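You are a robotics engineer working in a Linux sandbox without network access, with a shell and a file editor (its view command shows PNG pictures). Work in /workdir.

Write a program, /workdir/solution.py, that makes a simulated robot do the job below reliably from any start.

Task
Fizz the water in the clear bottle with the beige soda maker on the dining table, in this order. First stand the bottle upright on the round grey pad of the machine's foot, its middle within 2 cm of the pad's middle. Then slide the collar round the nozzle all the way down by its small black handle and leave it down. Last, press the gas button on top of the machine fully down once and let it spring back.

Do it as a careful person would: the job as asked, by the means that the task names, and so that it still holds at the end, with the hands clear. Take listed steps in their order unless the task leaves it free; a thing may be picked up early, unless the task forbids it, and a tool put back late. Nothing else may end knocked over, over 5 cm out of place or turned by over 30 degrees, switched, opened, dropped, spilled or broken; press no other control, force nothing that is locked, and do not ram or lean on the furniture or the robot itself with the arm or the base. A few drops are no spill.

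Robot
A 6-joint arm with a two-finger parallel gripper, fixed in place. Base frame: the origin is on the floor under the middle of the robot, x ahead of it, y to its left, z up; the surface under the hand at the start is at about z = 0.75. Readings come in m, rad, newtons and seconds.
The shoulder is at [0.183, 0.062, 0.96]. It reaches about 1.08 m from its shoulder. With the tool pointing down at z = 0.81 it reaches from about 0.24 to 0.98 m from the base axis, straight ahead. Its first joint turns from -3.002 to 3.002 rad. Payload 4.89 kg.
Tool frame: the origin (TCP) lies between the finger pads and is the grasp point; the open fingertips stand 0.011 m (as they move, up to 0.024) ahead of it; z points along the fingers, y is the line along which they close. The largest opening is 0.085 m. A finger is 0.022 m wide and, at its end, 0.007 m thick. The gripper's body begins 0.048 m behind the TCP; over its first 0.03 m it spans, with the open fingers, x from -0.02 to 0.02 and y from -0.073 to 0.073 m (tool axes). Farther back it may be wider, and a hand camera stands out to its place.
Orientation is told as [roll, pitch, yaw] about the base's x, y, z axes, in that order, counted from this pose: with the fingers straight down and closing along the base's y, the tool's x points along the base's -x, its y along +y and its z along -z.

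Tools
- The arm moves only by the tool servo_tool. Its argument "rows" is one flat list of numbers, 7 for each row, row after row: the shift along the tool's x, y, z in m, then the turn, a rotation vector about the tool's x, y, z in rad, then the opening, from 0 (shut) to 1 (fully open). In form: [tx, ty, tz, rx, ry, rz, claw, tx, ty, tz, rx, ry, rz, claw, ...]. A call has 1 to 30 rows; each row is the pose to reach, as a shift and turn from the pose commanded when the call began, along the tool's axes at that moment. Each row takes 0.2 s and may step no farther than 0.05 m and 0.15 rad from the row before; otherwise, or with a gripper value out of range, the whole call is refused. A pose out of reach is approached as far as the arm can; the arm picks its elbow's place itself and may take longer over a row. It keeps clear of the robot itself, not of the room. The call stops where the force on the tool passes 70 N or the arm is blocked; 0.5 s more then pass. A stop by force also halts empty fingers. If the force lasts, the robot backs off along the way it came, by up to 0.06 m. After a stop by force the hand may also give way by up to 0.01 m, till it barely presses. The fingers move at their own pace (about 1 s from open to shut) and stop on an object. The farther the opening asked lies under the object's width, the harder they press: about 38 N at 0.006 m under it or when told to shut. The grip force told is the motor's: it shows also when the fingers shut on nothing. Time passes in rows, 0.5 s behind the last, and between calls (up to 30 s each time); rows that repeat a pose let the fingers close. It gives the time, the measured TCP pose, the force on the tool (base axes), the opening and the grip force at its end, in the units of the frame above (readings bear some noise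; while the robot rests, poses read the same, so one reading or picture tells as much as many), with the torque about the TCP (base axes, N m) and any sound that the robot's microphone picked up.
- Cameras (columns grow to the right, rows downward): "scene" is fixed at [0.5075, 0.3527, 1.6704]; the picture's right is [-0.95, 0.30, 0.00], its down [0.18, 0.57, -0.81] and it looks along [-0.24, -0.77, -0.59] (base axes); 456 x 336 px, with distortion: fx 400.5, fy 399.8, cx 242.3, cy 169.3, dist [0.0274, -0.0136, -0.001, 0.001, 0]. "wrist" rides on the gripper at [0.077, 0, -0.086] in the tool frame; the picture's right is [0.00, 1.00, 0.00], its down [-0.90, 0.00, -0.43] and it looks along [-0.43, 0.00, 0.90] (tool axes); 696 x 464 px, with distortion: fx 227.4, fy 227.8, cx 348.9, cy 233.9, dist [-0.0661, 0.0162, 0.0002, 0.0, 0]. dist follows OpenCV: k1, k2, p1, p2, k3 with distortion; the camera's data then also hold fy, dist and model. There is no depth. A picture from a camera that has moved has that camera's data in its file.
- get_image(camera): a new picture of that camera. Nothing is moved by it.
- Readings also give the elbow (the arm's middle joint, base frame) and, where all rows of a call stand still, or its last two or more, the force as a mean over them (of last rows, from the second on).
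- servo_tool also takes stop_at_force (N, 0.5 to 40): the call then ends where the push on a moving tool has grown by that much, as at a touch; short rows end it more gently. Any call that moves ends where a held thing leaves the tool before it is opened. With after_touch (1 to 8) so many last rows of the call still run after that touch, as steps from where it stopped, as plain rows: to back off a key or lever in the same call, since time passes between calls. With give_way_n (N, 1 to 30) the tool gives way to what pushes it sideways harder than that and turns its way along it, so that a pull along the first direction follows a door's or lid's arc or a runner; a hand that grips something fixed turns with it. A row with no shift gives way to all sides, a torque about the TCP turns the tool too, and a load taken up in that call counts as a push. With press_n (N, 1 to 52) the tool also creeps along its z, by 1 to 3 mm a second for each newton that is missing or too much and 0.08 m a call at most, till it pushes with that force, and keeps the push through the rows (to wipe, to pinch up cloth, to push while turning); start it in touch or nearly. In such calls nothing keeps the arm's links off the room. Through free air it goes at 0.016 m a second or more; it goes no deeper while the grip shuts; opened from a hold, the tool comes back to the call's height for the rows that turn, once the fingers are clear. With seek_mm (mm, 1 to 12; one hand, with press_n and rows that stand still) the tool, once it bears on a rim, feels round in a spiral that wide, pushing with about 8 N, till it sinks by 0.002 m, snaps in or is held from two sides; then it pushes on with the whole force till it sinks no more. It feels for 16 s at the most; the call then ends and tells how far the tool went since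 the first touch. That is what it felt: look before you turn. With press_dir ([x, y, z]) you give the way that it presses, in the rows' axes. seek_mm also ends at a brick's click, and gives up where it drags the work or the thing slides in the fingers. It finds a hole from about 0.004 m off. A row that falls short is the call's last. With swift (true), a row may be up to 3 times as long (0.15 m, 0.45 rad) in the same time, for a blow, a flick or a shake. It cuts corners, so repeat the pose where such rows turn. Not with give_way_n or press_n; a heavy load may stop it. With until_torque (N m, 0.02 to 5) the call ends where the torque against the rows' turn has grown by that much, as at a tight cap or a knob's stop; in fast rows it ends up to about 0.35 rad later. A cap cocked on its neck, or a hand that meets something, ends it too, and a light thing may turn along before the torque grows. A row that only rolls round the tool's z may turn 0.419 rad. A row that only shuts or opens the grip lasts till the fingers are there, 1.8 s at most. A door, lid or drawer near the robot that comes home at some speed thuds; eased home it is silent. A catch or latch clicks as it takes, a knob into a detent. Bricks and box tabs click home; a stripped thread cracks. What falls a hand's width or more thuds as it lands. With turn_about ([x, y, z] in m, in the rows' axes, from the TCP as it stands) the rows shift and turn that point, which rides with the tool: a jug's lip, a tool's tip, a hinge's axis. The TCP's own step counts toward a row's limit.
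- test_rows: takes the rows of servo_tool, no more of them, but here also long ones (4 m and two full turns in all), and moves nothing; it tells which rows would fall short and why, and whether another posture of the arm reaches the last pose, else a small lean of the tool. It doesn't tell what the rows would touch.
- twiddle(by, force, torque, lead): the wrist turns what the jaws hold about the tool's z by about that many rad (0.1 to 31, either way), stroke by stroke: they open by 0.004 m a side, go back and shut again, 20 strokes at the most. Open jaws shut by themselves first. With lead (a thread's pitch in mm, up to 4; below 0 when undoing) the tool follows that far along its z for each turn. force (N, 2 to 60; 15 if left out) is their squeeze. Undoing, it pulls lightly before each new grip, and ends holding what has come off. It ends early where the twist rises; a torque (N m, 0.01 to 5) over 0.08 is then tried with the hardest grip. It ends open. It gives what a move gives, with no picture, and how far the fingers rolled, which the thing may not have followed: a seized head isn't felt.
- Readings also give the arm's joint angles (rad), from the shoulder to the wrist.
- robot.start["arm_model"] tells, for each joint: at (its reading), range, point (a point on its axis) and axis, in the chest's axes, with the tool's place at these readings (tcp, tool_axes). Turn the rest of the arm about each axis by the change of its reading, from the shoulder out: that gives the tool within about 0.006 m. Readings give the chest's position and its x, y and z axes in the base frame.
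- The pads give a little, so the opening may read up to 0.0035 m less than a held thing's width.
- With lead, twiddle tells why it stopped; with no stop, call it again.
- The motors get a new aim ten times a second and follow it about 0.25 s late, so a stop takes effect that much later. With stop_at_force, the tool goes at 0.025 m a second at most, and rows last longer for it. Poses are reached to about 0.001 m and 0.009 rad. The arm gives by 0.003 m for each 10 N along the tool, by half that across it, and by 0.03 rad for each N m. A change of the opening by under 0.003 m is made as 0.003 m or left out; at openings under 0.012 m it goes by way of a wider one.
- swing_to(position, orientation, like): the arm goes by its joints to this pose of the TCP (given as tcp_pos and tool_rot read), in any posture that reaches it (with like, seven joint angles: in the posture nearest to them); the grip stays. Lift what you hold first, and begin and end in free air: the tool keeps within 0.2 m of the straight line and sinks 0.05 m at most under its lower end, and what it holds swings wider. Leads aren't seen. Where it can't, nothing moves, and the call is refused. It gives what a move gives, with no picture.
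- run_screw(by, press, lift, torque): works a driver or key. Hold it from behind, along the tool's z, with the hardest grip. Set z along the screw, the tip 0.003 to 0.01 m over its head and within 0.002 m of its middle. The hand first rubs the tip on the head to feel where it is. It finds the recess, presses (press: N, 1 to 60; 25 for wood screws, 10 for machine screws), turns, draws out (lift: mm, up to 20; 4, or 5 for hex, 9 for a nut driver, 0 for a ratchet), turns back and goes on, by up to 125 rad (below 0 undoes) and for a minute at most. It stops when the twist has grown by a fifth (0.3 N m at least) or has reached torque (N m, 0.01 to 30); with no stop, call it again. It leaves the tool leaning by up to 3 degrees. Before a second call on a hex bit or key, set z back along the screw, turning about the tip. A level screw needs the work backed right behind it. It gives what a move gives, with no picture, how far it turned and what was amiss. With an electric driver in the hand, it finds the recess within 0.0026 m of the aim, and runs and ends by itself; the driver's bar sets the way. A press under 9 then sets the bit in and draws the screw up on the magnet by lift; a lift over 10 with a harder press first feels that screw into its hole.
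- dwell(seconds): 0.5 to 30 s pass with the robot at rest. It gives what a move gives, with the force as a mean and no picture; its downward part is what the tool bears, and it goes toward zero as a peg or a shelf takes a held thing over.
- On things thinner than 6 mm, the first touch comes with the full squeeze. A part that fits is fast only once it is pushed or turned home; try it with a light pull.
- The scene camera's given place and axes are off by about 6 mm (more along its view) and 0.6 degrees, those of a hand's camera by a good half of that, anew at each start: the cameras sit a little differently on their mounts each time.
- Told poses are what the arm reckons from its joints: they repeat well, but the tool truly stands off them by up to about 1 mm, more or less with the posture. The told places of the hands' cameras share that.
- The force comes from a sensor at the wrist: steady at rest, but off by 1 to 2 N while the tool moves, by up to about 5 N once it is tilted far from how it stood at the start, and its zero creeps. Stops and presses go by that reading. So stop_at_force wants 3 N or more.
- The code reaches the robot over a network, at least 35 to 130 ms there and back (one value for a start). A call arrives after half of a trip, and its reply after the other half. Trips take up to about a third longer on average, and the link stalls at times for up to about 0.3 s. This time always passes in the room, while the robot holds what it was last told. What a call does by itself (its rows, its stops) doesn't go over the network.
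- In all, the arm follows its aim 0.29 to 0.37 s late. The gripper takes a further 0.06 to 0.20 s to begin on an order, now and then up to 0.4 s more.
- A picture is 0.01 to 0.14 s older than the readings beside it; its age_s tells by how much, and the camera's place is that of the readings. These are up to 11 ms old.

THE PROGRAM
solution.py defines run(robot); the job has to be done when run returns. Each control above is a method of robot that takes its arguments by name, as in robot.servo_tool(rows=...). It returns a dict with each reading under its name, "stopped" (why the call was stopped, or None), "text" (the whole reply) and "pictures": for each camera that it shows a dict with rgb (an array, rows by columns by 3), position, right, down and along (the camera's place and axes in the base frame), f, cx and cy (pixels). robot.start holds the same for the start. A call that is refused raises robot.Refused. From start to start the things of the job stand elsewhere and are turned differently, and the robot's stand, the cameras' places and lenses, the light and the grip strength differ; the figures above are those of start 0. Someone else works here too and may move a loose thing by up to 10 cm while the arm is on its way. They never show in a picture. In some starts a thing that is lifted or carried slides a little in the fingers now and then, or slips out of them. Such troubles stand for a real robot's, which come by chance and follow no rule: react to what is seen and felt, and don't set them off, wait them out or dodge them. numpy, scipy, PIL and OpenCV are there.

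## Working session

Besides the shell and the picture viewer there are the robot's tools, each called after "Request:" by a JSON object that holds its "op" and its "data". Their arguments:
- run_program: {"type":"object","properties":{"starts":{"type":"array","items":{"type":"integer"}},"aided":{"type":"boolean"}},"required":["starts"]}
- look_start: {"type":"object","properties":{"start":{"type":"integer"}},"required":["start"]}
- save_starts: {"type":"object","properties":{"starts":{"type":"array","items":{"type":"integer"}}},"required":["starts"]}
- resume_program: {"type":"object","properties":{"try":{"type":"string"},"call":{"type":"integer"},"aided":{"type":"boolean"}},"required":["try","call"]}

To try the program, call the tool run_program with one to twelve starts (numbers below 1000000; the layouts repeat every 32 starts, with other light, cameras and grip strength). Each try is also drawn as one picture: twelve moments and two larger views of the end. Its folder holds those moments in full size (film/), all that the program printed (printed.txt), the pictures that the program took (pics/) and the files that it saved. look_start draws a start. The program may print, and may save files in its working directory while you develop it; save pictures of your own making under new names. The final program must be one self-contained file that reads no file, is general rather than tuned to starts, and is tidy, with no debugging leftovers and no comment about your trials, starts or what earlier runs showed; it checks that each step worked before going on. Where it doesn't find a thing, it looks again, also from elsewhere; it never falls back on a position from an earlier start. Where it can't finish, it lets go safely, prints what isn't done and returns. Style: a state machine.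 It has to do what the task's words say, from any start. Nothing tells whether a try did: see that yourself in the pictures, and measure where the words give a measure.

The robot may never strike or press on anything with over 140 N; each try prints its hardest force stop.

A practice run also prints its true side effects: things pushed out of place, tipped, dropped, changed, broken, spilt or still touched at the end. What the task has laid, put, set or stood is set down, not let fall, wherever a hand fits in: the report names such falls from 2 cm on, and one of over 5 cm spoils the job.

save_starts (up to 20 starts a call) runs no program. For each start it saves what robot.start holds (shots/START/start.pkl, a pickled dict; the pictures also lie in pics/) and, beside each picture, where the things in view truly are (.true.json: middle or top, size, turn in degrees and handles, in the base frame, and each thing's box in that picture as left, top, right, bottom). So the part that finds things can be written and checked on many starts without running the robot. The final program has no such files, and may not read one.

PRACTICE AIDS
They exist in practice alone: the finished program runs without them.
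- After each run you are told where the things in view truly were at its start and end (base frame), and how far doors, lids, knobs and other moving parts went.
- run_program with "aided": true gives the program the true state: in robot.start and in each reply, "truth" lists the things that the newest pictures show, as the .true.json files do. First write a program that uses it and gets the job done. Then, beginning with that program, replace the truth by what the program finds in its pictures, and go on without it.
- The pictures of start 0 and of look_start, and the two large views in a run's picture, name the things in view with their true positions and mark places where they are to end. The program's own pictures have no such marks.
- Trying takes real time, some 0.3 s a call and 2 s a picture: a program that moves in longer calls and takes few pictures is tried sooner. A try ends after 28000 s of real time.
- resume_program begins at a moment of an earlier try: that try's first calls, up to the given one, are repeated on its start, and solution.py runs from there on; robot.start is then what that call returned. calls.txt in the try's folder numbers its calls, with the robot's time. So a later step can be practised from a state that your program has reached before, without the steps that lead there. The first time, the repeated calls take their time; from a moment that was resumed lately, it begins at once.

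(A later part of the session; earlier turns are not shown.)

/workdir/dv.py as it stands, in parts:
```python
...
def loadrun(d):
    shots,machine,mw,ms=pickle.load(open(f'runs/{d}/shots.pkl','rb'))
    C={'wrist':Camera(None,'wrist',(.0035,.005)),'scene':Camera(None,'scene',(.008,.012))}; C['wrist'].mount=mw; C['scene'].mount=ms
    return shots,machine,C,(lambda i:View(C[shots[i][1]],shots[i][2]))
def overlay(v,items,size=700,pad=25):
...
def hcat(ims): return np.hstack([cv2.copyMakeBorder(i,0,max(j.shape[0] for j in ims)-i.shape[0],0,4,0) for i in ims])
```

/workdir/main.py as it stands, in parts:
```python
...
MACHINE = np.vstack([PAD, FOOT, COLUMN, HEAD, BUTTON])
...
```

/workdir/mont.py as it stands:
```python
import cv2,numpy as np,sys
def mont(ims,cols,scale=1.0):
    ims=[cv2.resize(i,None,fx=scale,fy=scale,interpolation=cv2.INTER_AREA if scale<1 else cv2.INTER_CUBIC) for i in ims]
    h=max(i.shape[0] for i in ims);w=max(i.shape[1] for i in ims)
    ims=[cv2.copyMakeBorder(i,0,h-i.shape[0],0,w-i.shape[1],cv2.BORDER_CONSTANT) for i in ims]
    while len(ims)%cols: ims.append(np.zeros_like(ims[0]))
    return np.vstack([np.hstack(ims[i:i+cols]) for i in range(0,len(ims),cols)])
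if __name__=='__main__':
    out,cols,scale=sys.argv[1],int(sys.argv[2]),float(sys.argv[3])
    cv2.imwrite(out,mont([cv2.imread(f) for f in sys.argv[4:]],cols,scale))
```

Request:
{"op": "run_program", "data": {"starts": [43,46,53,35,37,38,39,40,45,34], "aided": true}}

```text
start 43: the program ran to its end; ended at 143 s after 85 calls; force stops 0; side effects: none; picture: runs/013_start43/film.png
truly, at the start (base frame, m): soda bottle middle [0.398, -0.251, 0.866], turned -157.0 degrees; soda maker foot top [0.432, -0.421, 0.764], turned -160.0 degrees; bottle collar middle [0.43, -0.414, 1.047], slid to 0.0 (shut 0.0, open 0.05); gas button middle [0.44, -0.442, 1.138], slid to -0.0 (shut 0.0, open 0.003)
truly, at the end (base frame, m): soda bottle middle [0.433, -0.423, 0.88], turned -147.0 degrees; soda maker foot top [0.432, -0.421, 0.764], turned -160.0 degrees; bottle collar middle [0.43, -0.414, 0.997], slid to 0.05 (shut 0.0, open 0.05); gas button middle [0.44, -0.442, 1.138], slid to -0.0 (shut 0.0, open 0.003)
truly, parts that move: bottle collar slides from 0 (shut) to 50 (open) mm: 0 at the start, 0 to 50 on the way, 50 at the end; gas button slides from 0 (shut) to 3 (open) mm: -0 at the start, -0 to 3 on the way, -0 at the end
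fimac memac fibot apapp grgri cacar stbot inins locol inins prbut inins The water is fizzed.

start 46: the program ran to its end; ended at 133 s after 84 calls; force stops 0; side effects: none; picture: runs/013_start46/film.png
truly, at the start (base frame, m): soda bottle middle [0.447, -0.262, 0.866], turned -141.0 degrees; soda maker foot top [0.482, -0.421, 0.764], turned -160.0 degrees; bottle collar middle [0.48, -0.414, 1.047], slid to 0.0 (shut 0.0, open 0.05); gas button middle [0.49, -0.442, 1.138], slid to -0.0 (shut 0.0, open 0.003)
truly, at the end (base frame, m): soda bottle middle [0.482, -0.421, 0.88], turned -141.0 degrees; bottle collar middle [0.48, -0.414, 0.997], slid to 0.05 (shut 0.0, open 0.05); gas button middle [0.49, -0.442, 1.138], slid to -0.0 (shut 0.0, open 0.003)
truly, parts that move: bottle collar slides from 0 (shut) to 50 (open) mm: 0 at the start, 0 to 50 on the way, 50 at the end; gas button slides from 0 (shut) to 3 (open) mm: -0 at the start, -0 to 3 on the way, -0 at the end
fimac memac fibot apapp grgri cacar stbot inins locol inins prbut inins The water is fizzed.

start 53: the program ran to its end; ended at 138 s after 84 calls; force stops 0; side effects: none; picture: runs/013_start53/film.png
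truly, at the start (base frame, m): soda bottle middle [0.551, -0.222, 0.866], turned -119.0 degrees; soda maker foot top [0.482, -0.421, 0.764], turned -160.0 degrees; bottle collar middle [0.48, -0.414, 1.047], slid to 0.0 (shut 0.0, open 0.05); gas button middle [0.49, -0.442, 1.138], slid to -0.0 (shut 0.0, open 0.003)
truly, at the end (base frame, m): soda bottle middle [0.483, -0.422, 0.88], turned -124.0 degrees; bottle collar middle [0.48, -0.414, 0.997], slid to 0.05 (shut 0.0, open 0.05); gas button middle [0.49, -0.442, 1.138], slid to -0.0 (shut 0.0, open 0.003)
truly, parts that move: bottle collar slides from 0 (shut) to 50 (open) mm: 0 at the start, 0 to 50 on the way, 50 at the end; gas button slides from 0 (shut) to 3 (open) mm: -0 at the start, -0 to 3 on the way, -0 at the end
fimac memac fibot apapp grgri cacar stbot inins locol inins prbut inins The water is fizzed.

start 35: the program ran to its end; ended at 139 s after 84 calls; force stops 0; side effects: none; picture: runs/013_start35/film.png
truly, at the start (base frame, m): soda bottle middle [0.541, -0.275, 0.866], turned 170.0 degrees; soda maker foot top [0.482, -0.421, 0.764], turned -160.0 degrees; bottle collar middle [0.48, -0.414, 1.047], slid to 0.0 (shut 0.0, open 0.05); gas button middle [0.49, -0.442, 1.138], slid to -0.0 (shut 0.0, open 0.003)
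truly, at the end (base frame, m): soda bottle middle [0.482, -0.421, 0.88], turned 170.0 degrees; bottle collar middle [0.48, -0.414, 0.997], slid to 0.05 (shut 0.0, open 0.05); gas button middle [0.49, -0.442, 1.138], slid to -0.0 (shut 0.0, open 0.003)
truly, parts that move: bottle collar slides from 0 (shut) to 50 (open) mm: 0 at the start, 0 to 50 on the way, 50 at the end; gas button slides from 0 (shut) to 3 (open) mm: -0 at the start, -0 to 3 on the way, -0 at the end
fimac memac fibot apapp grgri cacar stbot inins locol inins prbut inins The water is fizzed.

start 37: the program ran to its end; ended at 565 s after 389 calls; force stops 0; side effects: soda collar was not taken as far as it goes; picture: runs/013_start37/film.png
truly, at the start (base frame, m): soda bottle middle [0.538, -0.248, 0.866], turned -139.0 degrees; soda maker foot top [0.482, -0.421, 0.764], turned -160.0 degrees; bottle collar middle [0.48, -0.414, 1.047], slid to 0.0 (shut 0.0, open 0.05); gas button middle [0.49, -0.442, 1.138], slid to -0.0 (shut 0.0, open 0.003)
truly, at the end (base frame, m): soda bottle middle [0.445, -0.317, 0.866], turned -142.0 degrees; soda maker foot top [0.482, -0.421, 0.764], turned -160.0 degrees; bottle collar middle [0.48, -0.414, 1.047], slid to 0.0 (shut 0.0, open 0.05); gas button middle [0.49, -0.442, 1.138], slid to -0.0 (shut 0.0, open 0.003)
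truly, parts that move: bottle collar slides from 0 (shut) to 50 (open) mm: 0 at the start, 0 to 0 on the way, 0 at the end; gas button slides from 0 (shut) to 3 (open) mm: -0 at the start, -0 to -0 on the way, -0 at the end
fimac memac fibot apapp grgri cacar fimac memac fibot apapp grgri cacar fimac memac fibot apapp grgri cacar fimac memac fibot apapp grgri cacar fimac memac fibot apapp grgri cacar fimac memac fibot apapp grgri cacar fimac memac fibot apapp grgri cacar fimac memac fibot apapp grgri cacar fimac memac fibot apapp grgri cacar fimac memac fibot apapp grgri cacar Stopped: the step find_machine keeps failing. Not done: the bottle does not stand on the pad; the collar is not down; the gas button is not pressed.

start 38: the program ran to its end; ended at 149 s after 87 calls; force stops 0; side effects: none; picture: runs/013_start38/film.png
truly, at the start (base frame, m): soda bottle middle [0.53, -0.178, 0.866], turned -10.0 degrees; soda maker foot top [0.482, -0.471, 0.764], turned -160.0 degrees; bottle collar middle [0.48, -0.464, 1.047], slid to 0.0 (shut 0.0, open 0.05); gas button middle [0.49, -0.492, 1.138], slid to -0.0 (shut 0.0, open 0.003)
truly, at the end (base frame, m): soda bottle middle [0.484, -0.47, 0.88], turned -20.0 degrees; bottle collar middle [0.48, -0.464, 0.997], slid to 0.05 (shut 0.0, open 0.05); gas button middle [0.49, -0.492, 1.138], slid to -0.0 (shut 0.0, open 0.003)
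truly, parts that move: bottle collar slides from 0 (shut) to 50 (open) mm: 0 at the start, 0 to 50 on the way, 50 at the end; gas button slides from 0 (shut) to 3 (open) mm: -0 at the start, -0 to 3 on the way, -0 at the end
fimac memac fibot apapp grgri cacar stbot inins locol inins prbut inins The water is fizzed.

start 39: the program ran to its end; ended at 143 s after 84 calls; force stops 0; side effects: none; picture: runs/013_start39/film.png
truly, at the start (base frame, m): soda bottle middle [0.464, -0.183, 0.866], turned 113.0 degrees; soda maker foot top [0.482, -0.471, 0.764], turned -160.0 degrees; bottle collar middle [0.48, -0.464, 1.047], slid to 0.0 (shut 0.0, open 0.05); gas button middle [0.49, -0.492, 1.138], slid to -0.0 (shut 0.0, open 0.003)
truly, at the end (base frame, m): soda bottle middle [0.482, -0.471, 0.88], turned 108.0 degrees; soda maker foot top [0.482, -0.471, 0.764], turned -160.0 degrees; bottle collar middle [0.48, -0.464, 0.997], slid to 0.05 (shut 0.0, open 0.05); gas button middle [0.49, -0.492, 1.138], slid to -0.0 (shut 0.0, open 0.003)
truly, parts that move: bottle collar slides from 0 (shut) to 50 (open) mm: 0 at the start, 0 to 50 on the way, 50 at the end; gas button slides from 0 (shut) to 3 (open) mm: -0 at the start, -0 to 3 on the way, -0 at the end
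fimac memac fibot apapp grgri cacar stbot inins locol inins prbut inins The water is fizzed.

start 40: the program ran to its end; ended at 143 s after 87 calls; force stops 0; side effects: none; picture: runs/013_start40/film.png
truly, at the start (base frame, m): soda bottle middle [0.585, -0.228, 0.866], turned -132.0 degrees; soda maker foot top [0.482, -0.471, 0.764], turned -160.0 degrees; bottle collar middle [0.48, -0.464, 1.047], slid to 0.0 (shut 0.0, open 0.05); gas button middle [0.49, -0.492, 1.138], slid to -0.0 (shut 0.0, open 0.003)
truly, at the end (base frame, m): soda bottle middle [0.482, -0.474, 0.88], turned -139.0 degrees; bottle collar middle [0.48, -0.464, 0.997], slid to 0.05 (shut 0.0, open 0.05); gas button middle [0.49, -0.492, 1.138], slid to -0.0 (shut 0.0, open 0.003)
truly, parts that move: bottle collar slides from 0 (shut) to 50 (open) mm: 0 at the start, 0 to 50 on the way, 50 at the end; gas button slides from 0 (shut) to 3 (open) mm: -0 at the start, -0 to 3 on the way, -0 at the end
fimac memac fibot apapp grgri cacar stbot inins locol inins prbut inins The water is fizzed.

start 45: the program ran to its end; ended at 138 s after 86 calls; force stops 0; side effects: none; picture: runs/013_start45/film.png
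truly, at the start (base frame, m): soda bottle middle [0.4, -0.226, 0.866], turned -148.0 degrees; soda maker foot top [0.482, -0.471, 0.764], turned -160.0 degrees; bottle collar middle [0.48, -0.464, 1.047], slid to 0.0 (shut 0.0, open 0.05); gas button middle [0.49, -0.492, 1.138], slid to -0.0 (shut 0.0, open 0.003)
truly, at the end (base frame, m): soda bottle middle [0.483, -0.471, 0.88], turned -143.0 degrees; soda maker foot top [0.482, -0.471, 0.764], turned -160.0 degrees; bottle collar middle [0.48, -0.464, 0.997], slid to 0.05 (shut 0.0, open 0.05); gas button middle [0.49, -0.492, 1.138], slid to -0.0 (shut 0.0, open 0.003)
truly, parts that move: bottle collar slides from 0 (shut) to 50 (open) mm: 0 at the start, 0 to 50 on the way, 50 at the end; gas button slides from 0 (shut) to 3 (open) mm: -0 at the start, -0 to 3 on the way, -0 at the end
fimac memac fibot apapp grgri cacar stbot inins locol inins prbut inins The water is fizzed.

start 34: the program ran to its end; ended at 147 s after 87 calls; force stops 0; side effects: none; picture: runs/013_start34/film.png
truly, at the start (base frame, m): soda bottle middle [0.684, -0.264, 0.866], turned 74.0 degrees; soda maker foot top [0.482, -0.421, 0.764], turned -160.0 degrees; bottle collar middle [0.48, -0.414, 1.047], slid to 0.0 (shut 0.0, open 0.05); gas button middle [0.49, -0.442, 1.138], slid to -0.0 (shut 0.0, open 0.003)
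truly, at the end (base frame, m): soda bottle middle [0.483, -0.422, 0.88], turned 73.0 degrees; bottle collar middle [0.48, -0.414, 0.997], slid to 0.05 (shut 0.0, open 0.05); gas button middle [0.49, -0.442, 1.138], slid to -0.0 (shut 0.0, open 0.003)
truly, parts that move: bottle collar slides from 0 (shut) to 50 (open) mm: 0 at the start, 0 to 50 on the way, 50 at the end; gas button slides from 0 (shut) to 3 (open) mm: -0 at the start, -0 to 3 on the way, -0 at the end
fimac memac fibot apapp grgri cacar stbot inins locol inins prbut inins The water is fizzed.
```

```bash
cd /workdir && grep -E "scene" runs/013_start37/log.txt | head -12 | cut -c1-120; for d in runs/01[13]_start*; do echo -n "$d: "; sed -n '/== carry/,/== stand/p' $d/log.txt | grep "MACHINE scene" | head -2 | awk '{printf "%s %s  ",$4,($5 ~ /^\//?$5:"")}'; done | sed 's/runs.01._start//g'; python - <<'E'
from dv import *
shots,M,C,V=loadrun('013_start37')
idx=[i for i,s in enumerate(shots) if s[1]=='scene'][:5]; print(idx,[shots[i][0] for i in idx])
ims=[overlay(V(i),[(MACHINE,M,(255,0,0))],520,40) for i in (idx[1],idx[3],idx[4])]
cv2.imwrite('v/a.png',hcat(ims))
E
```

```text
  pic 1 scene [0.538, -0.248, 0.866] 0
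  pic 2 scene [0.538, -0.248, 0.866] 0
  pic 7 scene [0.538, -0.248, 0.866] 0
  pic 9 scene [0.538, -0.248, 0.866] 0
    sup MACHINE scene 0.63  [ 0.4828 -0.4208  0.7503  1.921 ] 1
    sup MACHINE scene 0.63 /0.46 [ 0.4828 -0.4208  0.7503  1.921 ] 30
  pic 16 scene [0.445, -0.317, 0.893] 0
    sup MACHINE scene 0.21  [ 0.4828 -0.4208  0.7503  1.921 ] 1
    sup MACHINE scene 0.34 /0.29 [ 0.4948 -0.5288  0.7503  1.921 ] 3
  pic 18 scene [0.445, -0.317, 0.866] 0
  pic 19 scene [0.445, -0.317, 0.866] 0
  pic 24 scene [0.445, -0.317, 0.866] 0
1: 0.49   0.50 /0.39  10: 0.58   0.58 /0.33  11: 14: 15: 0.67   0.67 /0.41  16: 0.48   0.48 /0.29  17: 0.63   0.63 /0.30  18: 0.69   0.69 /0.46  19: 0.69   0.69 /0.40  2: 0.46   0.46 /0.30  20: 0.62   0.62 /0.32  4: 0.49   0.49 /0.46  34: 0.43   0.43 /0.27  35: 0.22   0.22 /0.22  37: 0.21   0.34 /0.29  38: 0.53   0.53 /0.37  39: 0.69   0.69 /0.37  40: 0.55   0.55 /0.34  43: 0.61   0.61 /0.33  45: 0.66   0.66 /0.37  46: 0.62   0.62 /0.27  53: 0.39   0.39 /0.33  [1, 2, 7, 9, 16] ['find_machine', 'measure_machine', 'find_bottle', 'approach', 'carry']
```

View /workdir/v/a.png

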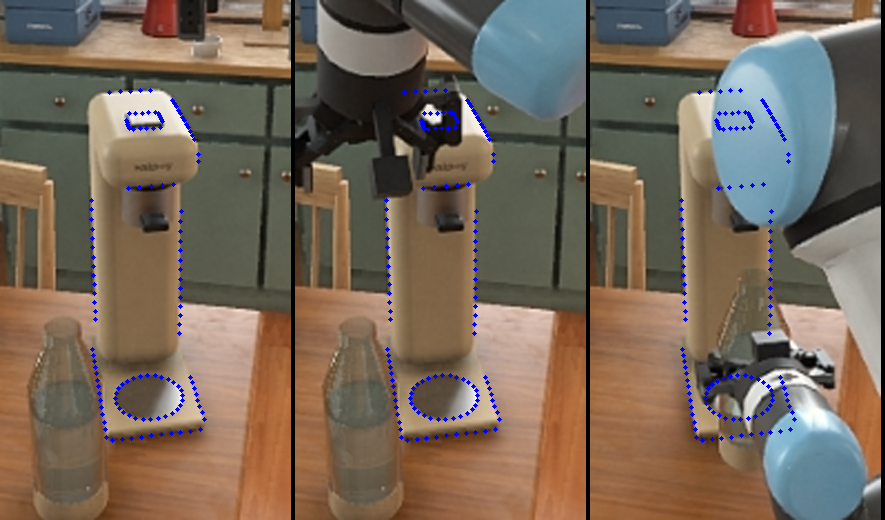

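```bash
cd /workdir && ls && cat -n main.py | sed -n 1,380p
```

```text
dev.py
dv.py
ed.py
exp1.py
exp2.py
exp3.py
exp4.py
fitj.py
fitm.py
fitm2.py
fits.pkl
head.py
kin.py
lib.py
main.py
model.pkl
mont.py
motion.py
per.py
pics
runs
see.py
shots
solution.py
start0
t1.py
t10.py
t2.py
t3.py
t5.py
t6.py
t7.py
t8.py
t9.py
tab.py
v
vis.py
     1	"""Fizzes the water: stands the bottle on the soda maker's pad, slides the collar down, presses the button.
     2	
     3	The machine and the bottle are found by laying models of their edges over the pictures. The job is a
     4	state machine: each state of Job does one step, checks it, and returns the state that comes next.
     5	"""
     6	from collections import Counter
     7	
     8	import cv2
     9	import numpy as np
    10	from scipy.ndimage import map_coordinates, maximum_filter
    11	from scipy.optimize import least_squares
    12	from scipy.spatial.transform import Rotation
    13	
    14	UP = np.array([0.0, 0.0, 1.0])
    15	deg = np.radians
    16	
    17	TABLE = 0.75
    18	
    19	# The machine, from the point on the table under the pad's middle: x toward its front, z up.
    20	PAD_TOP = 0.014
    21	FOOT_FRONT, FOOT_BACK, FOOT_SIDE = 0.058, -0.153, 0.062
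    22	HANDLE_PUSH, HANDLE_TOP, COLLAR_TRAVEL = 0.049, 0.295, 0.05
    23	BUTTON_MIDDLE, BUTTON_TOP = -0.0225, 0.391
    24	MACHINE_BOXES = np.array([[(-0.153, -0.056, 0.0), (-0.058, 0.056, 0.385)],
    25	                          [(-0.153, -0.056, 0.324), (0.038, 0.056, 0.391)],
    26	                          [(-0.03, -0.03, 0.272), (0.06, 0.03, 0.324)]])
    27	
    28	# The hand, in the tool's axes: balls (x, y, z, radius) that fill it, and the shut fingertips' end.
    29	HAND_BALLS = np.array([(0, 0.046, 0, 0.012), (0, -0.046, 0, 0.012), (0, 0.058, -0.055, 0.02),
    30	                       (0, -0.058, -0.055, 0.02), (0, 0, -0.11, 0.058), (0.08, 0.03, -0.09, 0.025),
    31	                       (0.08, -0.03, -0.09, 0.025), (0, 0, -0.2, 0.07)])
    32	TIP_LENGTH, TIP_HALF_WIDTH = 0.024, 0.011
    33	WRIST_FOLD = 2.52           # folded farther, the hand meets the forearm
    34	
    35	# High viewpoints, well out from the robot's body: x, y, z, azimuth, dip.
    36	LOOKOUTS = np.array([(0.40, -0.22, 1.32, 0.0, deg(90)), (0.52, 0.06, 1.28, deg(-65), deg(72)),
    37	                     (0.68, -0.10, 1.30, deg(-90), deg(80)), (0.50, 0.15, 1.32, 0.0, deg(85))])
    38	TRAVEL_HEIGHT = 0.45        # over the table; clears the machine
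    39	GRIP_HEIGHT = 0.132         # over the bottle's base, with the hand at its flattest
    40	GRIP_DIPS = deg([18, 23, 28, 33])
    41	GRIP_WIDTHS = 0.072, 0.083
    42	CARRY_HEIGHT = 0.027        # the bottle then passes midway between the pad and the collar
    43	GATE = 0.11                 # this far before the pad, the bottle is just clear of the foot
    44	CENTRED = 0.006
    45	MOST_PUSH = 52.0
    46	
    47	MACHINE_SEEN, BOTTLE_SEEN, RIM_SEEN, HANDLE_SEEN = 0.5, 0.42, 0.33, 0.3
    48	MOST_VISITS = 10
    49	
    50	
    51	def level(azimuth):
    52	    return np.stack([np.cos(azimuth), np.sin(azimuth), np.zeros_like(azimuth)], -1)
    53	
    54	
    55	def dot(a, b):
    56	    return np.einsum("...i,...i", a, b)
    57	
    58	
    59	def length(v):
    60	    return np.sqrt(dot(v, v) + 1e-18)
    61	
    62	
    63	def unit(v):
    64	    return v / length(v)[..., None]
    65	
    66	
    67	# ---------------------------------------------------------------- shapes
    68	# A shape is a table of edge points. Each row holds the point, the edge's direction, the side
    69	# that faces outward, the edge's rounding, and how well the line of sight has to graze that
    70	# side for the edge to show (-1: it always shows).
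    71	
    72	def line(start, end, outward, count, rounding, graze=0.7):
    73	    return np.array([[*(start + (end - start) * t), *unit(end - start), *unit(np.array(outward)), rounding, graze]
    74	                     for t in (np.arange(count) + 0.5) / count])
    75	
    76	
    77	def arc(radius, height, count, half_angle=np.pi):
    78	    return np.array([[*(radius * level(a) + height * UP), *level(a + np.pi / 2), *level(a), 0.0, -1.0]
    79	                     for a in half_angle * ((2 * np.arange(count) + 1) / count - 1)])
    80	
    81	
    82	def box(low, high, rounding, sides, counts):
    83	    low, high = np.array(low) + rounding, np.array(high) - rounding
    84	    return np.vstack([line(np.where(np.array(side) > 0, high, low), np.where(np.array(side) < 0, low, high),
    85	                           side, counts[side.index(0)], rounding) for side in sides])
    86	
    87	
    88	def flanks(radius, bottom, top, count):
    89	    return np.vstack([line(bottom * UP, top * UP, (0, side, 0), count, radius, -1.0) for side in (-1, 1)])
    90	
    91	
    92	PAD = arc(0.0433, PAD_TOP, 28)
    93	FOOT = np.vstack([
    94	    box((-0.14, -0.0613, 0), (0.0555, 0.0613, 0.011), 0, [(1, 0, -1), (0, 1, -1), (0, -1, -1)], (14, 10, 0)),
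    95	    box((-0.04, -0.0613, 0), (0.0555, 0.0613, 0.011), 0, [(1, 0, 1), (0, 1, 1), (0, -1, 1)], (8, 10, 0))])
    96	COLUMN = box((-0.1523, -0.0555, 0.02), (-0.058, 0.0555, 0.27), 0.024,
    97	             [(1, 1, 0), (1, -1, 0), (-1, 1, 0), (-1, -1, 0)], (0, 0, 14))
    98	HEAD = box((-0.1535, -0.0553, 0.324), (0.0375, 0.0553, 0.3854), 0.0227,
    99	           [(-1, 0, 1), (0, 1, 1), (0, -1, 1), (1, 1, 0), (1, -1, 0), (1, 0, -1), (1, 0, 1)], (12, 5, 2))
   100	BUTTON = box((-0.0384, -0.0191, 0.385), (-0.0043, 0.0191, 0.391), 0,
   101	             [(1, 0, 1), (-1, 0, 1), (0, 1, 1), (0, -1, 1), (1, 0, -1), (0, 1, -1), (0, -1, -1)], (5, 5, 0))
   102	HANDLE = box((0.036, -0.0139, 0.286), (0.0584, 0.0139, 0.293), 0,
   103	             [(1, 0, -1), (0, 1, 1), (0, -1, 1), (0, 1, -1), (0, -1, -1)], (4, 8, 0))
   104	MACHINE = np.vstack([PAD, FOOT, COLUMN, HEAD, BUTTON])
   105	
   106	# The bottle stands in an opaque cup. Its origin is under its middle, x toward the camera.
   107	CUP_RIM = arc(0.041, 0.0357, 16, deg(70))
   108	CUP = np.vstack([CUP_RIM, arc(0.0405, 0.0043, 16, deg(80)), flanks(0.0406, 0.007, 0.033, 7)])
   109	BOTTLE = np.vstack([CUP, flanks(0.039, 0.04, 0.155, 8), arc(0.0384, 0.1354, 16)])
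   110	
   111	
   112	def outline(shape, stands, eye):
   113	    """Sight lines from the eye to the shape's edges, the normals across them, and which edges show.
   114	
   115	    A stand is (x, y, z, yaw), or (x, y, z) for a round thing, which is turned to face the eye.
   116	    """
   117	    offset = stands[..., None, :3] - eye
   118	    yaw = stands[..., 3:] if stands.shape[-1] == 4 else np.arctan2(-offset[..., 1], -offset[..., 0])
   119	    ahead, left = level(yaw), level(yaw + np.pi / 2)
   120	    point, along, outward = (v[:, :1] * ahead + v[:, 1:2] * left + v[:, 2:] * UP
   121	                             for v in np.split(shape[:, :9], 3, axis=1))
   122	    point = point + offset
   123	    normal = np.cross(along, point)
   124	    sine = np.minimum(shape[:, 9] / length(normal), 0.9)[..., None]
   125	    normal = unit(normal) * np.where(dot(normal, outward) < 0, -1, 1)[..., None]
   126	    normal = normal * np.sqrt(1 - sine ** 2) - sine * unit(point - dot(point, along)[..., None] * along)
   127	    return unit(point + shape[:, 9:10] * normal), normal, dot(normal, outward) > shape[:, 10]
   128	
   129	
   130	# ---------------------------------------------------------------- seeing
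   131	
   132	class Camera:
   133	    """One of the robot's cameras. Its mount is how far it is shifted and turned off its told place."""
   134	
   135	    def __init__(self, robot, name, mount_spread):
   136	        self.robot, self.name, self.mount_spread = robot, name, np.repeat(mount_spread, 3)
   137	        self.mount = np.zeros(6)
   138	
   139	    def look(self):
   140	        return View(self, self.robot.get_image(camera=self.name)["pictures"][self.name])
   141	
   142	
   143	class View:
   144	    """A picture, ready to be compared with shapes."""
   145	
   146	    def __init__(self, camera, picture):
   147	        self.camera, self.picture, self.on_hand = camera, picture, camera.name == "wrist"
   148	        self.axes = Rotation.from_matrix(np.transpose([picture[k] for k in ("right", "down", "along")])).as_matrix()
   149	        smooth = cv2.GaussianBlur(np.float32(picture["rgb"]) / 255, (0, 0), 0.7)
   150	        self.lab = cv2.cvtColor(smooth, cv2.COLOR_RGB2Lab) * np.float32([1.0, 1.5, 1.5])
   151	        down, right = np.gradient(self.lab, axis=(0, 1))
   152	        doubled_angle = np.dstack([dot(down, down) - dot(right, right), -2 * dot(right, down)])
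   153	        strength = dot(right, right) + dot(down, down)
   154	        self.edges = cv2.GaussianBlur(doubled_angle / (strength + 1.5 ** 2)[..., None], (0, 0), 0.8)
   155	
   156	    def frame(self):
   157	        shift, turn = np.split(self.camera.mount, 2)
   158	        return self.picture["position"] + self.axes @ shift, self.axes @ Rotation.from_rotvec(turn).as_matrix()
   159	
   160	    def pixels(self, rays):
   161	        """Column and row for rays in the camera's axes, and whether the picture shows them."""
   162	        lens = self.picture
   163	        k1, k2, p1, p2, k3 = lens["dist"]
   164	        x, y = (np.clip(rays[..., i] / np.maximum(rays[..., 2], 1e-6), -3, 3) for i in (0, 1))
   165	        r2 = x * x + y * y
   166	        radial = 1 + r2 * (k1 + r2 * (k2 + r2 * k3))
   167	        column = lens["f"] * (x * radial + 2 * p1 * x * y + p2 * (r2 + 2 * x * x)) + lens["cx"]
   168	        row = lens["fy"] * (y * radial + p1 * (r2 + 2 * y * y) + 2 * p2 * x * y) + lens["cy"]
   169	        height, width = self.lab.shape[:2]
   170	        shown = (r2 < 5) & (column > 1) & (column < width - 2) & (row > 1) & (row < height - 2)
   171	        if self.on_hand:
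   172	            clear_of_fingers = (y < 0.15) | ((np.abs(x) < 0.3) & (y < 0.62))
   173	            shown &= clear_of_fingers
   174	        return column, row, shown
   175	
   176	    def support(self, shape, stands):
   177	        """For each stand, how well the picture's edges run along the shape's: 0 by chance, 1 at best."""
   178	        eye, axes = self.frame()
   179	        flat, scores = stands.reshape(-1, stands.shape[-1]), []
   180	        for some in np.array_split(flat, len(flat) * len(shape) // 100000 + 1):
   181	            ray, normal, showing = outline(shape, some, eye)
   182	            column, row, shown = self.pixels(ray @ axes)
   183	            next_column, next_row, _ = self.pixels((ray + 1e-3 * np.cross(ray, normal)) @ axes)
   184	            twice = 2 * np.arctan2(next_row - row, next_column - column)
   185	            shown &= showing
   186	            edge = self.edges[np.int32(shown * (row + 0.5)), np.int32(shown * (column + 0.5))]
   187	            agreement = edge[..., 0] * np.cos(twice) + edge[..., 1] * np.sin(twice)
   188	            scores.append((agreement * shown).sum(-1) / np.maximum(shown.sum(-1), 0.7 * showing.sum(-1) + 1))
   189	        return np.concatenate(scores).reshape(stands.shape[:-1])
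   190	
   191	    def match(self, shape, stand, reach):
   192	        """The shape's rows that have an edge within reach pixels, and the rays to those edges."""
   193	        eye, axes = self.frame()
   194	        ray, normal, showing = outline(shape, stand, eye)
   195	        ray, normal = ray @ axes, normal @ axes
   196	        pixel = np.abs(ray[:, 2:]) ** 1.5 / self.picture["f"]
   197	        steps = np.arange(-reach - 1, reach + 1.01, 0.5)
   198	        across = (normal * pixel)[:, None, None] * steps[:, None, None]
   199	        along = (np.cross(ray, normal) * pixel)[:, None, None] * np.array([[-1.5], [0.0], [1.5]])
   200	        column, row, shown = self.pixels(ray[:, None, None] + across + along)
   201	        colour = np.stack([map_coordinates(plane, [row, column], order=1, mode="nearest").mean(-1)
   202	                           for plane in np.moveaxis(self.lab, -1, 0)], -1)
   203	        change = length(colour[:, 3:] - colour[:, :-3])
   204	        before, at, after, steps = change[:, :-2], change[:, 1:-1], change[:, 2:], steps[1:-4] + 0.75
   205	        merit = np.sqrt(at) * np.exp(-0.8 * (steps / reach) ** 2) * ((at >= after) & (at > before))
   206	        best = np.arange(len(merit)), merit.argmax(1)
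   207	        offset = steps[best[1]] + 0.25 * (before - after)[best] / np.minimum((before - 2 * at + after)[best], -1e-6)
   208	        found = showing & shown.all((1, 2)) & (merit[best] > 0)
   209	        return shape[found], unit(ray + normal * pixel * offset[:, None])[found]
   210	
   211	    def misfit(self, shape, rays, stand):
   212	        eye, axes = self.frame()
   213	        return dot(outline(shape, stand, eye)[1] @ axes, rays) * self.picture["f"]
   214	
   215	
   216	def fit(views, shape, stand, spread, reach, calibrate=False):
   217	    """Draws the shape onto one camera's pictures and returns its stand.
   218	
   219	    The spread is the leeway of each number of the stand. With calibrate, the camera's mount is fitted too.
   220	    """
   221	    camera = views[0].camera
   222	
   223	    def apply(change):
   224	        if calibrate:
   225	            camera.mount = change[len(stand):] * camera.mount_spread
   226	        return stand + change[:len(stand)] * spread
   227	
   228	    def misses(change):
   229	        moved = apply(change)
   230	        miss = np.concatenate([view.misfit(*edges, moved) for view, edges in zip(views, matches)]) / (0.2 * pixels)
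   231	        return np.r_[np.sign(miss) * np.sqrt(np.log1p(miss ** 2)), change]
   232	
   233	    change = np.zeros(len(stand) + 6 * calibrate)
   234	    for pixels in np.r_[np.geomspace(reach, 2.5, 6), 2.5]:
   235	        matches = [view.match(shape, apply(change), pixels) for view in views]
   236	        change = least_squares(misses, change, xtol=1e-3).x
   237	    return apply(change)
   238	
   239	
   240	def grid(middle, reach):
   241	    """Stands round the middle one, shifted over the table in steps of 4 mm."""
   242	    ticks = np.arange(-reach, reach + 0.002, 0.004)
   243	    stands = np.tile(middle, (len(ticks), len(ticks), 1))
   244	    stands[..., :2] += np.dstack(np.meshgrid(ticks, ticks))
   245	    return stands
   246	
   247	
   248	def candidates(views, shape, places, count):
   249	    """The places of a grid where the pictures agree best on a round shape."""
   250	    total = np.zeros(places.shape[:2])
   251	    for view in views:
   252	        eye, axes = view.frame()
   253	        shown = view.pixels((places + 0.04 * UP - eye) @ axes)[2]
   254	        scores = np.zeros_like(total)
   255	        scores[shown] = view.support(shape, places[shown])
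   256	        total += 0.2 * scores + maximum_filter(scores, 3 if view.on_hand else 9)
   257	    top = total == maximum_filter(total, 9)
   258	    return places[top][np.argsort(-total[top])[:count]]
   259	
   260	
   261	def spot_machine(hand_view, scene_view):
   262	    """The machine's rough stand anywhere in the arm's reach, or None."""
   263	    views = hand_view, scene_view
   264	    places = grid(np.array([0.55, -0.1, TABLE]), 0.64)
   265	    pads = np.vstack([candidates(views, PAD, places, 5), candidates(views, BOTTLE, places + PAD_TOP * UP, 1)])
   266	    stands = [np.r_[pad[:2], TABLE, yaw] for pad in pads for yaw in deg(np.arange(0, 360, 4))]
   267	    merit = sum(view.support(MACHINE, np.array([grid(stand, 0.004 if view.on_hand else 0.016) for stand in stands]))
   268	                .max((1, 2)) for view in views)
   269	    stand = fit([hand_view], MACHINE, stands[merit.argmax()], [0.01, 0.01, 0, 0.1], 4)
   270	    return stand if hand_view.support(MACHINE, stand) > MACHINE_SEEN else None
   271	
   272	
   273	def spot_bottle(views, places):
   274	    """The bottle's place within a grid, as the hand's camera measures it, or None."""
   275	    place = candidates(views, BOTTLE, places, 1)[0]
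   276	    views = [view for view in views if view.on_hand]
   277	    for shape, reach in ((BOTTLE, 6), (CUP, 3)):
   278	        place = fit(views, shape, place, [0.02, 0.02, 0], reach)
   279	    return place if np.mean([view.support(BOTTLE, place) for view in views]) > BOTTLE_SEEN else None
   280	
   281	
   282	# ---------------------------------------------------------------- moving
   283	# A pose of the hand is (x, y, z, azimuth, dip): the fingers point along the azimuth, dipped
   284	# below the level, and close sideways.
   285	
   286	def tool_axes(roll, pitch, yaw):
   287	    return Rotation.from_euler("xyz", [roll, pitch, yaw]).as_matrix() * [-1, 1, -1]
   288	
   289	
   290	def axes_of(pose):
   291	    return tool_axes(0.0, pose[4] - np.pi / 2, pose[3])
   292	
   293	
   294	def facing(place, azimuth, back, height, dip):
   295	    """The pose that faces a place from so far back and so high over it."""
   296	    return np.r_[place[:3] - back * level(azimuth) + height * UP, azimuth, dip]
   297	
   298	
   299	def approach_route(bottle, azimuth, dip):
   300	    """From above down to the grip. A steeper hand grips higher, so that its palm clears the shoulder."""
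   301	    height = GRIP_HEIGHT + 0.035 * (dip - GRIP_DIPS[0])
   302	    return [facing(bottle, azimuth, 0.10, TRAVEL_HEIGHT, deg(60)),
   303	            facing(bottle, azimuth, 0.09, height + 0.16, deg(52)),
   304	            facing(bottle, azimuth, 0.09, height + 0.09, deg(42)),
   305	            facing(bottle, azimuth, 0.04, height + 0.03, dip + deg(6)),
   306	            facing(bottle, azimuth, 0.004, height, dip)]
   307	
   308	
   309	def fill_in(route):
   310	    poses = []
   311	    for start, goal in zip(route, route[1:]):
   312	        count = int(max(length((goal - start)[:3]) / 0.04, length((goal - start)[3:]) / 0.15)) + 1
   313	        poses.extend(np.linspace(start, goal, count + 1)[1:])
   314	    return poses
   315	
   316	
   317	class Arm:
   318	    """The arm's joints, for choosing among routes."""
   319	
   320	    def __init__(self, start):
   321	        model, chest = start["arm_model"], np.array(start["chest position"])
   322	        self.zero, self.axes, self.range = (np.array(model[k]) for k in ("at", "axis", "range"))
   323	        self.points, self.tcp, self.tool = model["point"] + chest, model["tcp"] + chest, np.array(model["tool_axes"]).T
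   324	        self.range[5, 1] = WRIST_FOLD
   325	        self.moving = self.range[:, 1] > self.range[:, 0]
   326	
   327	    def forward(self, joints):
   328	        turns = Rotation.from_rotvec(self.axes * (joints - self.zero)[:, None]).as_matrix()
   329	        turned, shift, points, axes = np.eye(3), np.zeros(3), [], []
   330	        for point, axis, turn in zip(self.points, self.axes, turns):
   331	            points.append(turned @ point + shift)
   332	            axes.append(turned @ axis)
   333	            shift, turned = shift + turned @ (point - turn @ point), turned @ turn
   334	        return turned @ self.tcp + shift, turned @ self.tool, np.array(points), np.array(axes)
   335	
   336	    def slack(self, joints, poses):
   337	        """The least angle that any joint has left on the way through the poses."""
   338	        joints, least = np.array(joints), np.inf
   339	        for pose in poses:
   340	            for _ in range(8):
   341	                tcp, tool, points, axes = self.forward(joints)
   342	                miss = np.r_[pose[:3] - tcp, Rotation.from_matrix(axes_of(pose) @ tool.T).as_rotvec()]
   343	                if np.abs(miss).max() < 1e-3:
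   344	                    break
   345	                jacobian = np.vstack([np.cross(axes, tcp - points).T, axes.T])
   346	                joints += jacobian.T @ np.linalg.solve(jacobian @ jacobian.T + 1e-4 * np.eye(6), miss)
   347	            else:
   348	                return -1.0
   349	            least = min(least, np.minimum(joints - self.range[:, 0], self.range[:, 1] - joints)[self.moving].min())
   350	        return least
   351	
   352	
   353	class Hand:
   354	    """Moves the hand in straight, eased lines and keeps track of the pose last commanded."""
   355	
   356	    def __init__(self, robot):
   357	        self.robot, self.reading, self.claw = robot, robot.start, 1.0
   358	        self.adopt_reading()
   359	
   360	    @property
   361	    def place(self):
   362	        return np.array(self.reading["tcp_pos"])
   363	
   364	    @property
   365	    def upthrust(self):
   366	        return self.reading["ft_force"][2]
   367	
   368	    def adopt_reading(self):
   369	        self.axes = tool_axes(*self.reading["tool_rot"])
   370	        across, along = self.axes[:, 1], self.axes[:, 2]
   371	        azimuth = np.arctan2(-across[0], across[1])
   372	        self.pose = np.r_[self.place, azimuth, np.arctan2(-along[2], along @ level(azimuth))]
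   373	
   374	    def rows(self, poses):
   375	        return np.concatenate([np.r_[(pose - self.pose)[:3] @ self.axes,
   376	                                     Rotation.from_matrix(self.axes.T @ axes_of(pose)).as_rotvec(),
   377	                                     self.claw] for pose in poses]).tolist()
   378	
   379	    def reaches(self, route):
   380	        return "fall short" not in self.robot.test_rows(rows=self.rows(route))["text"]
```

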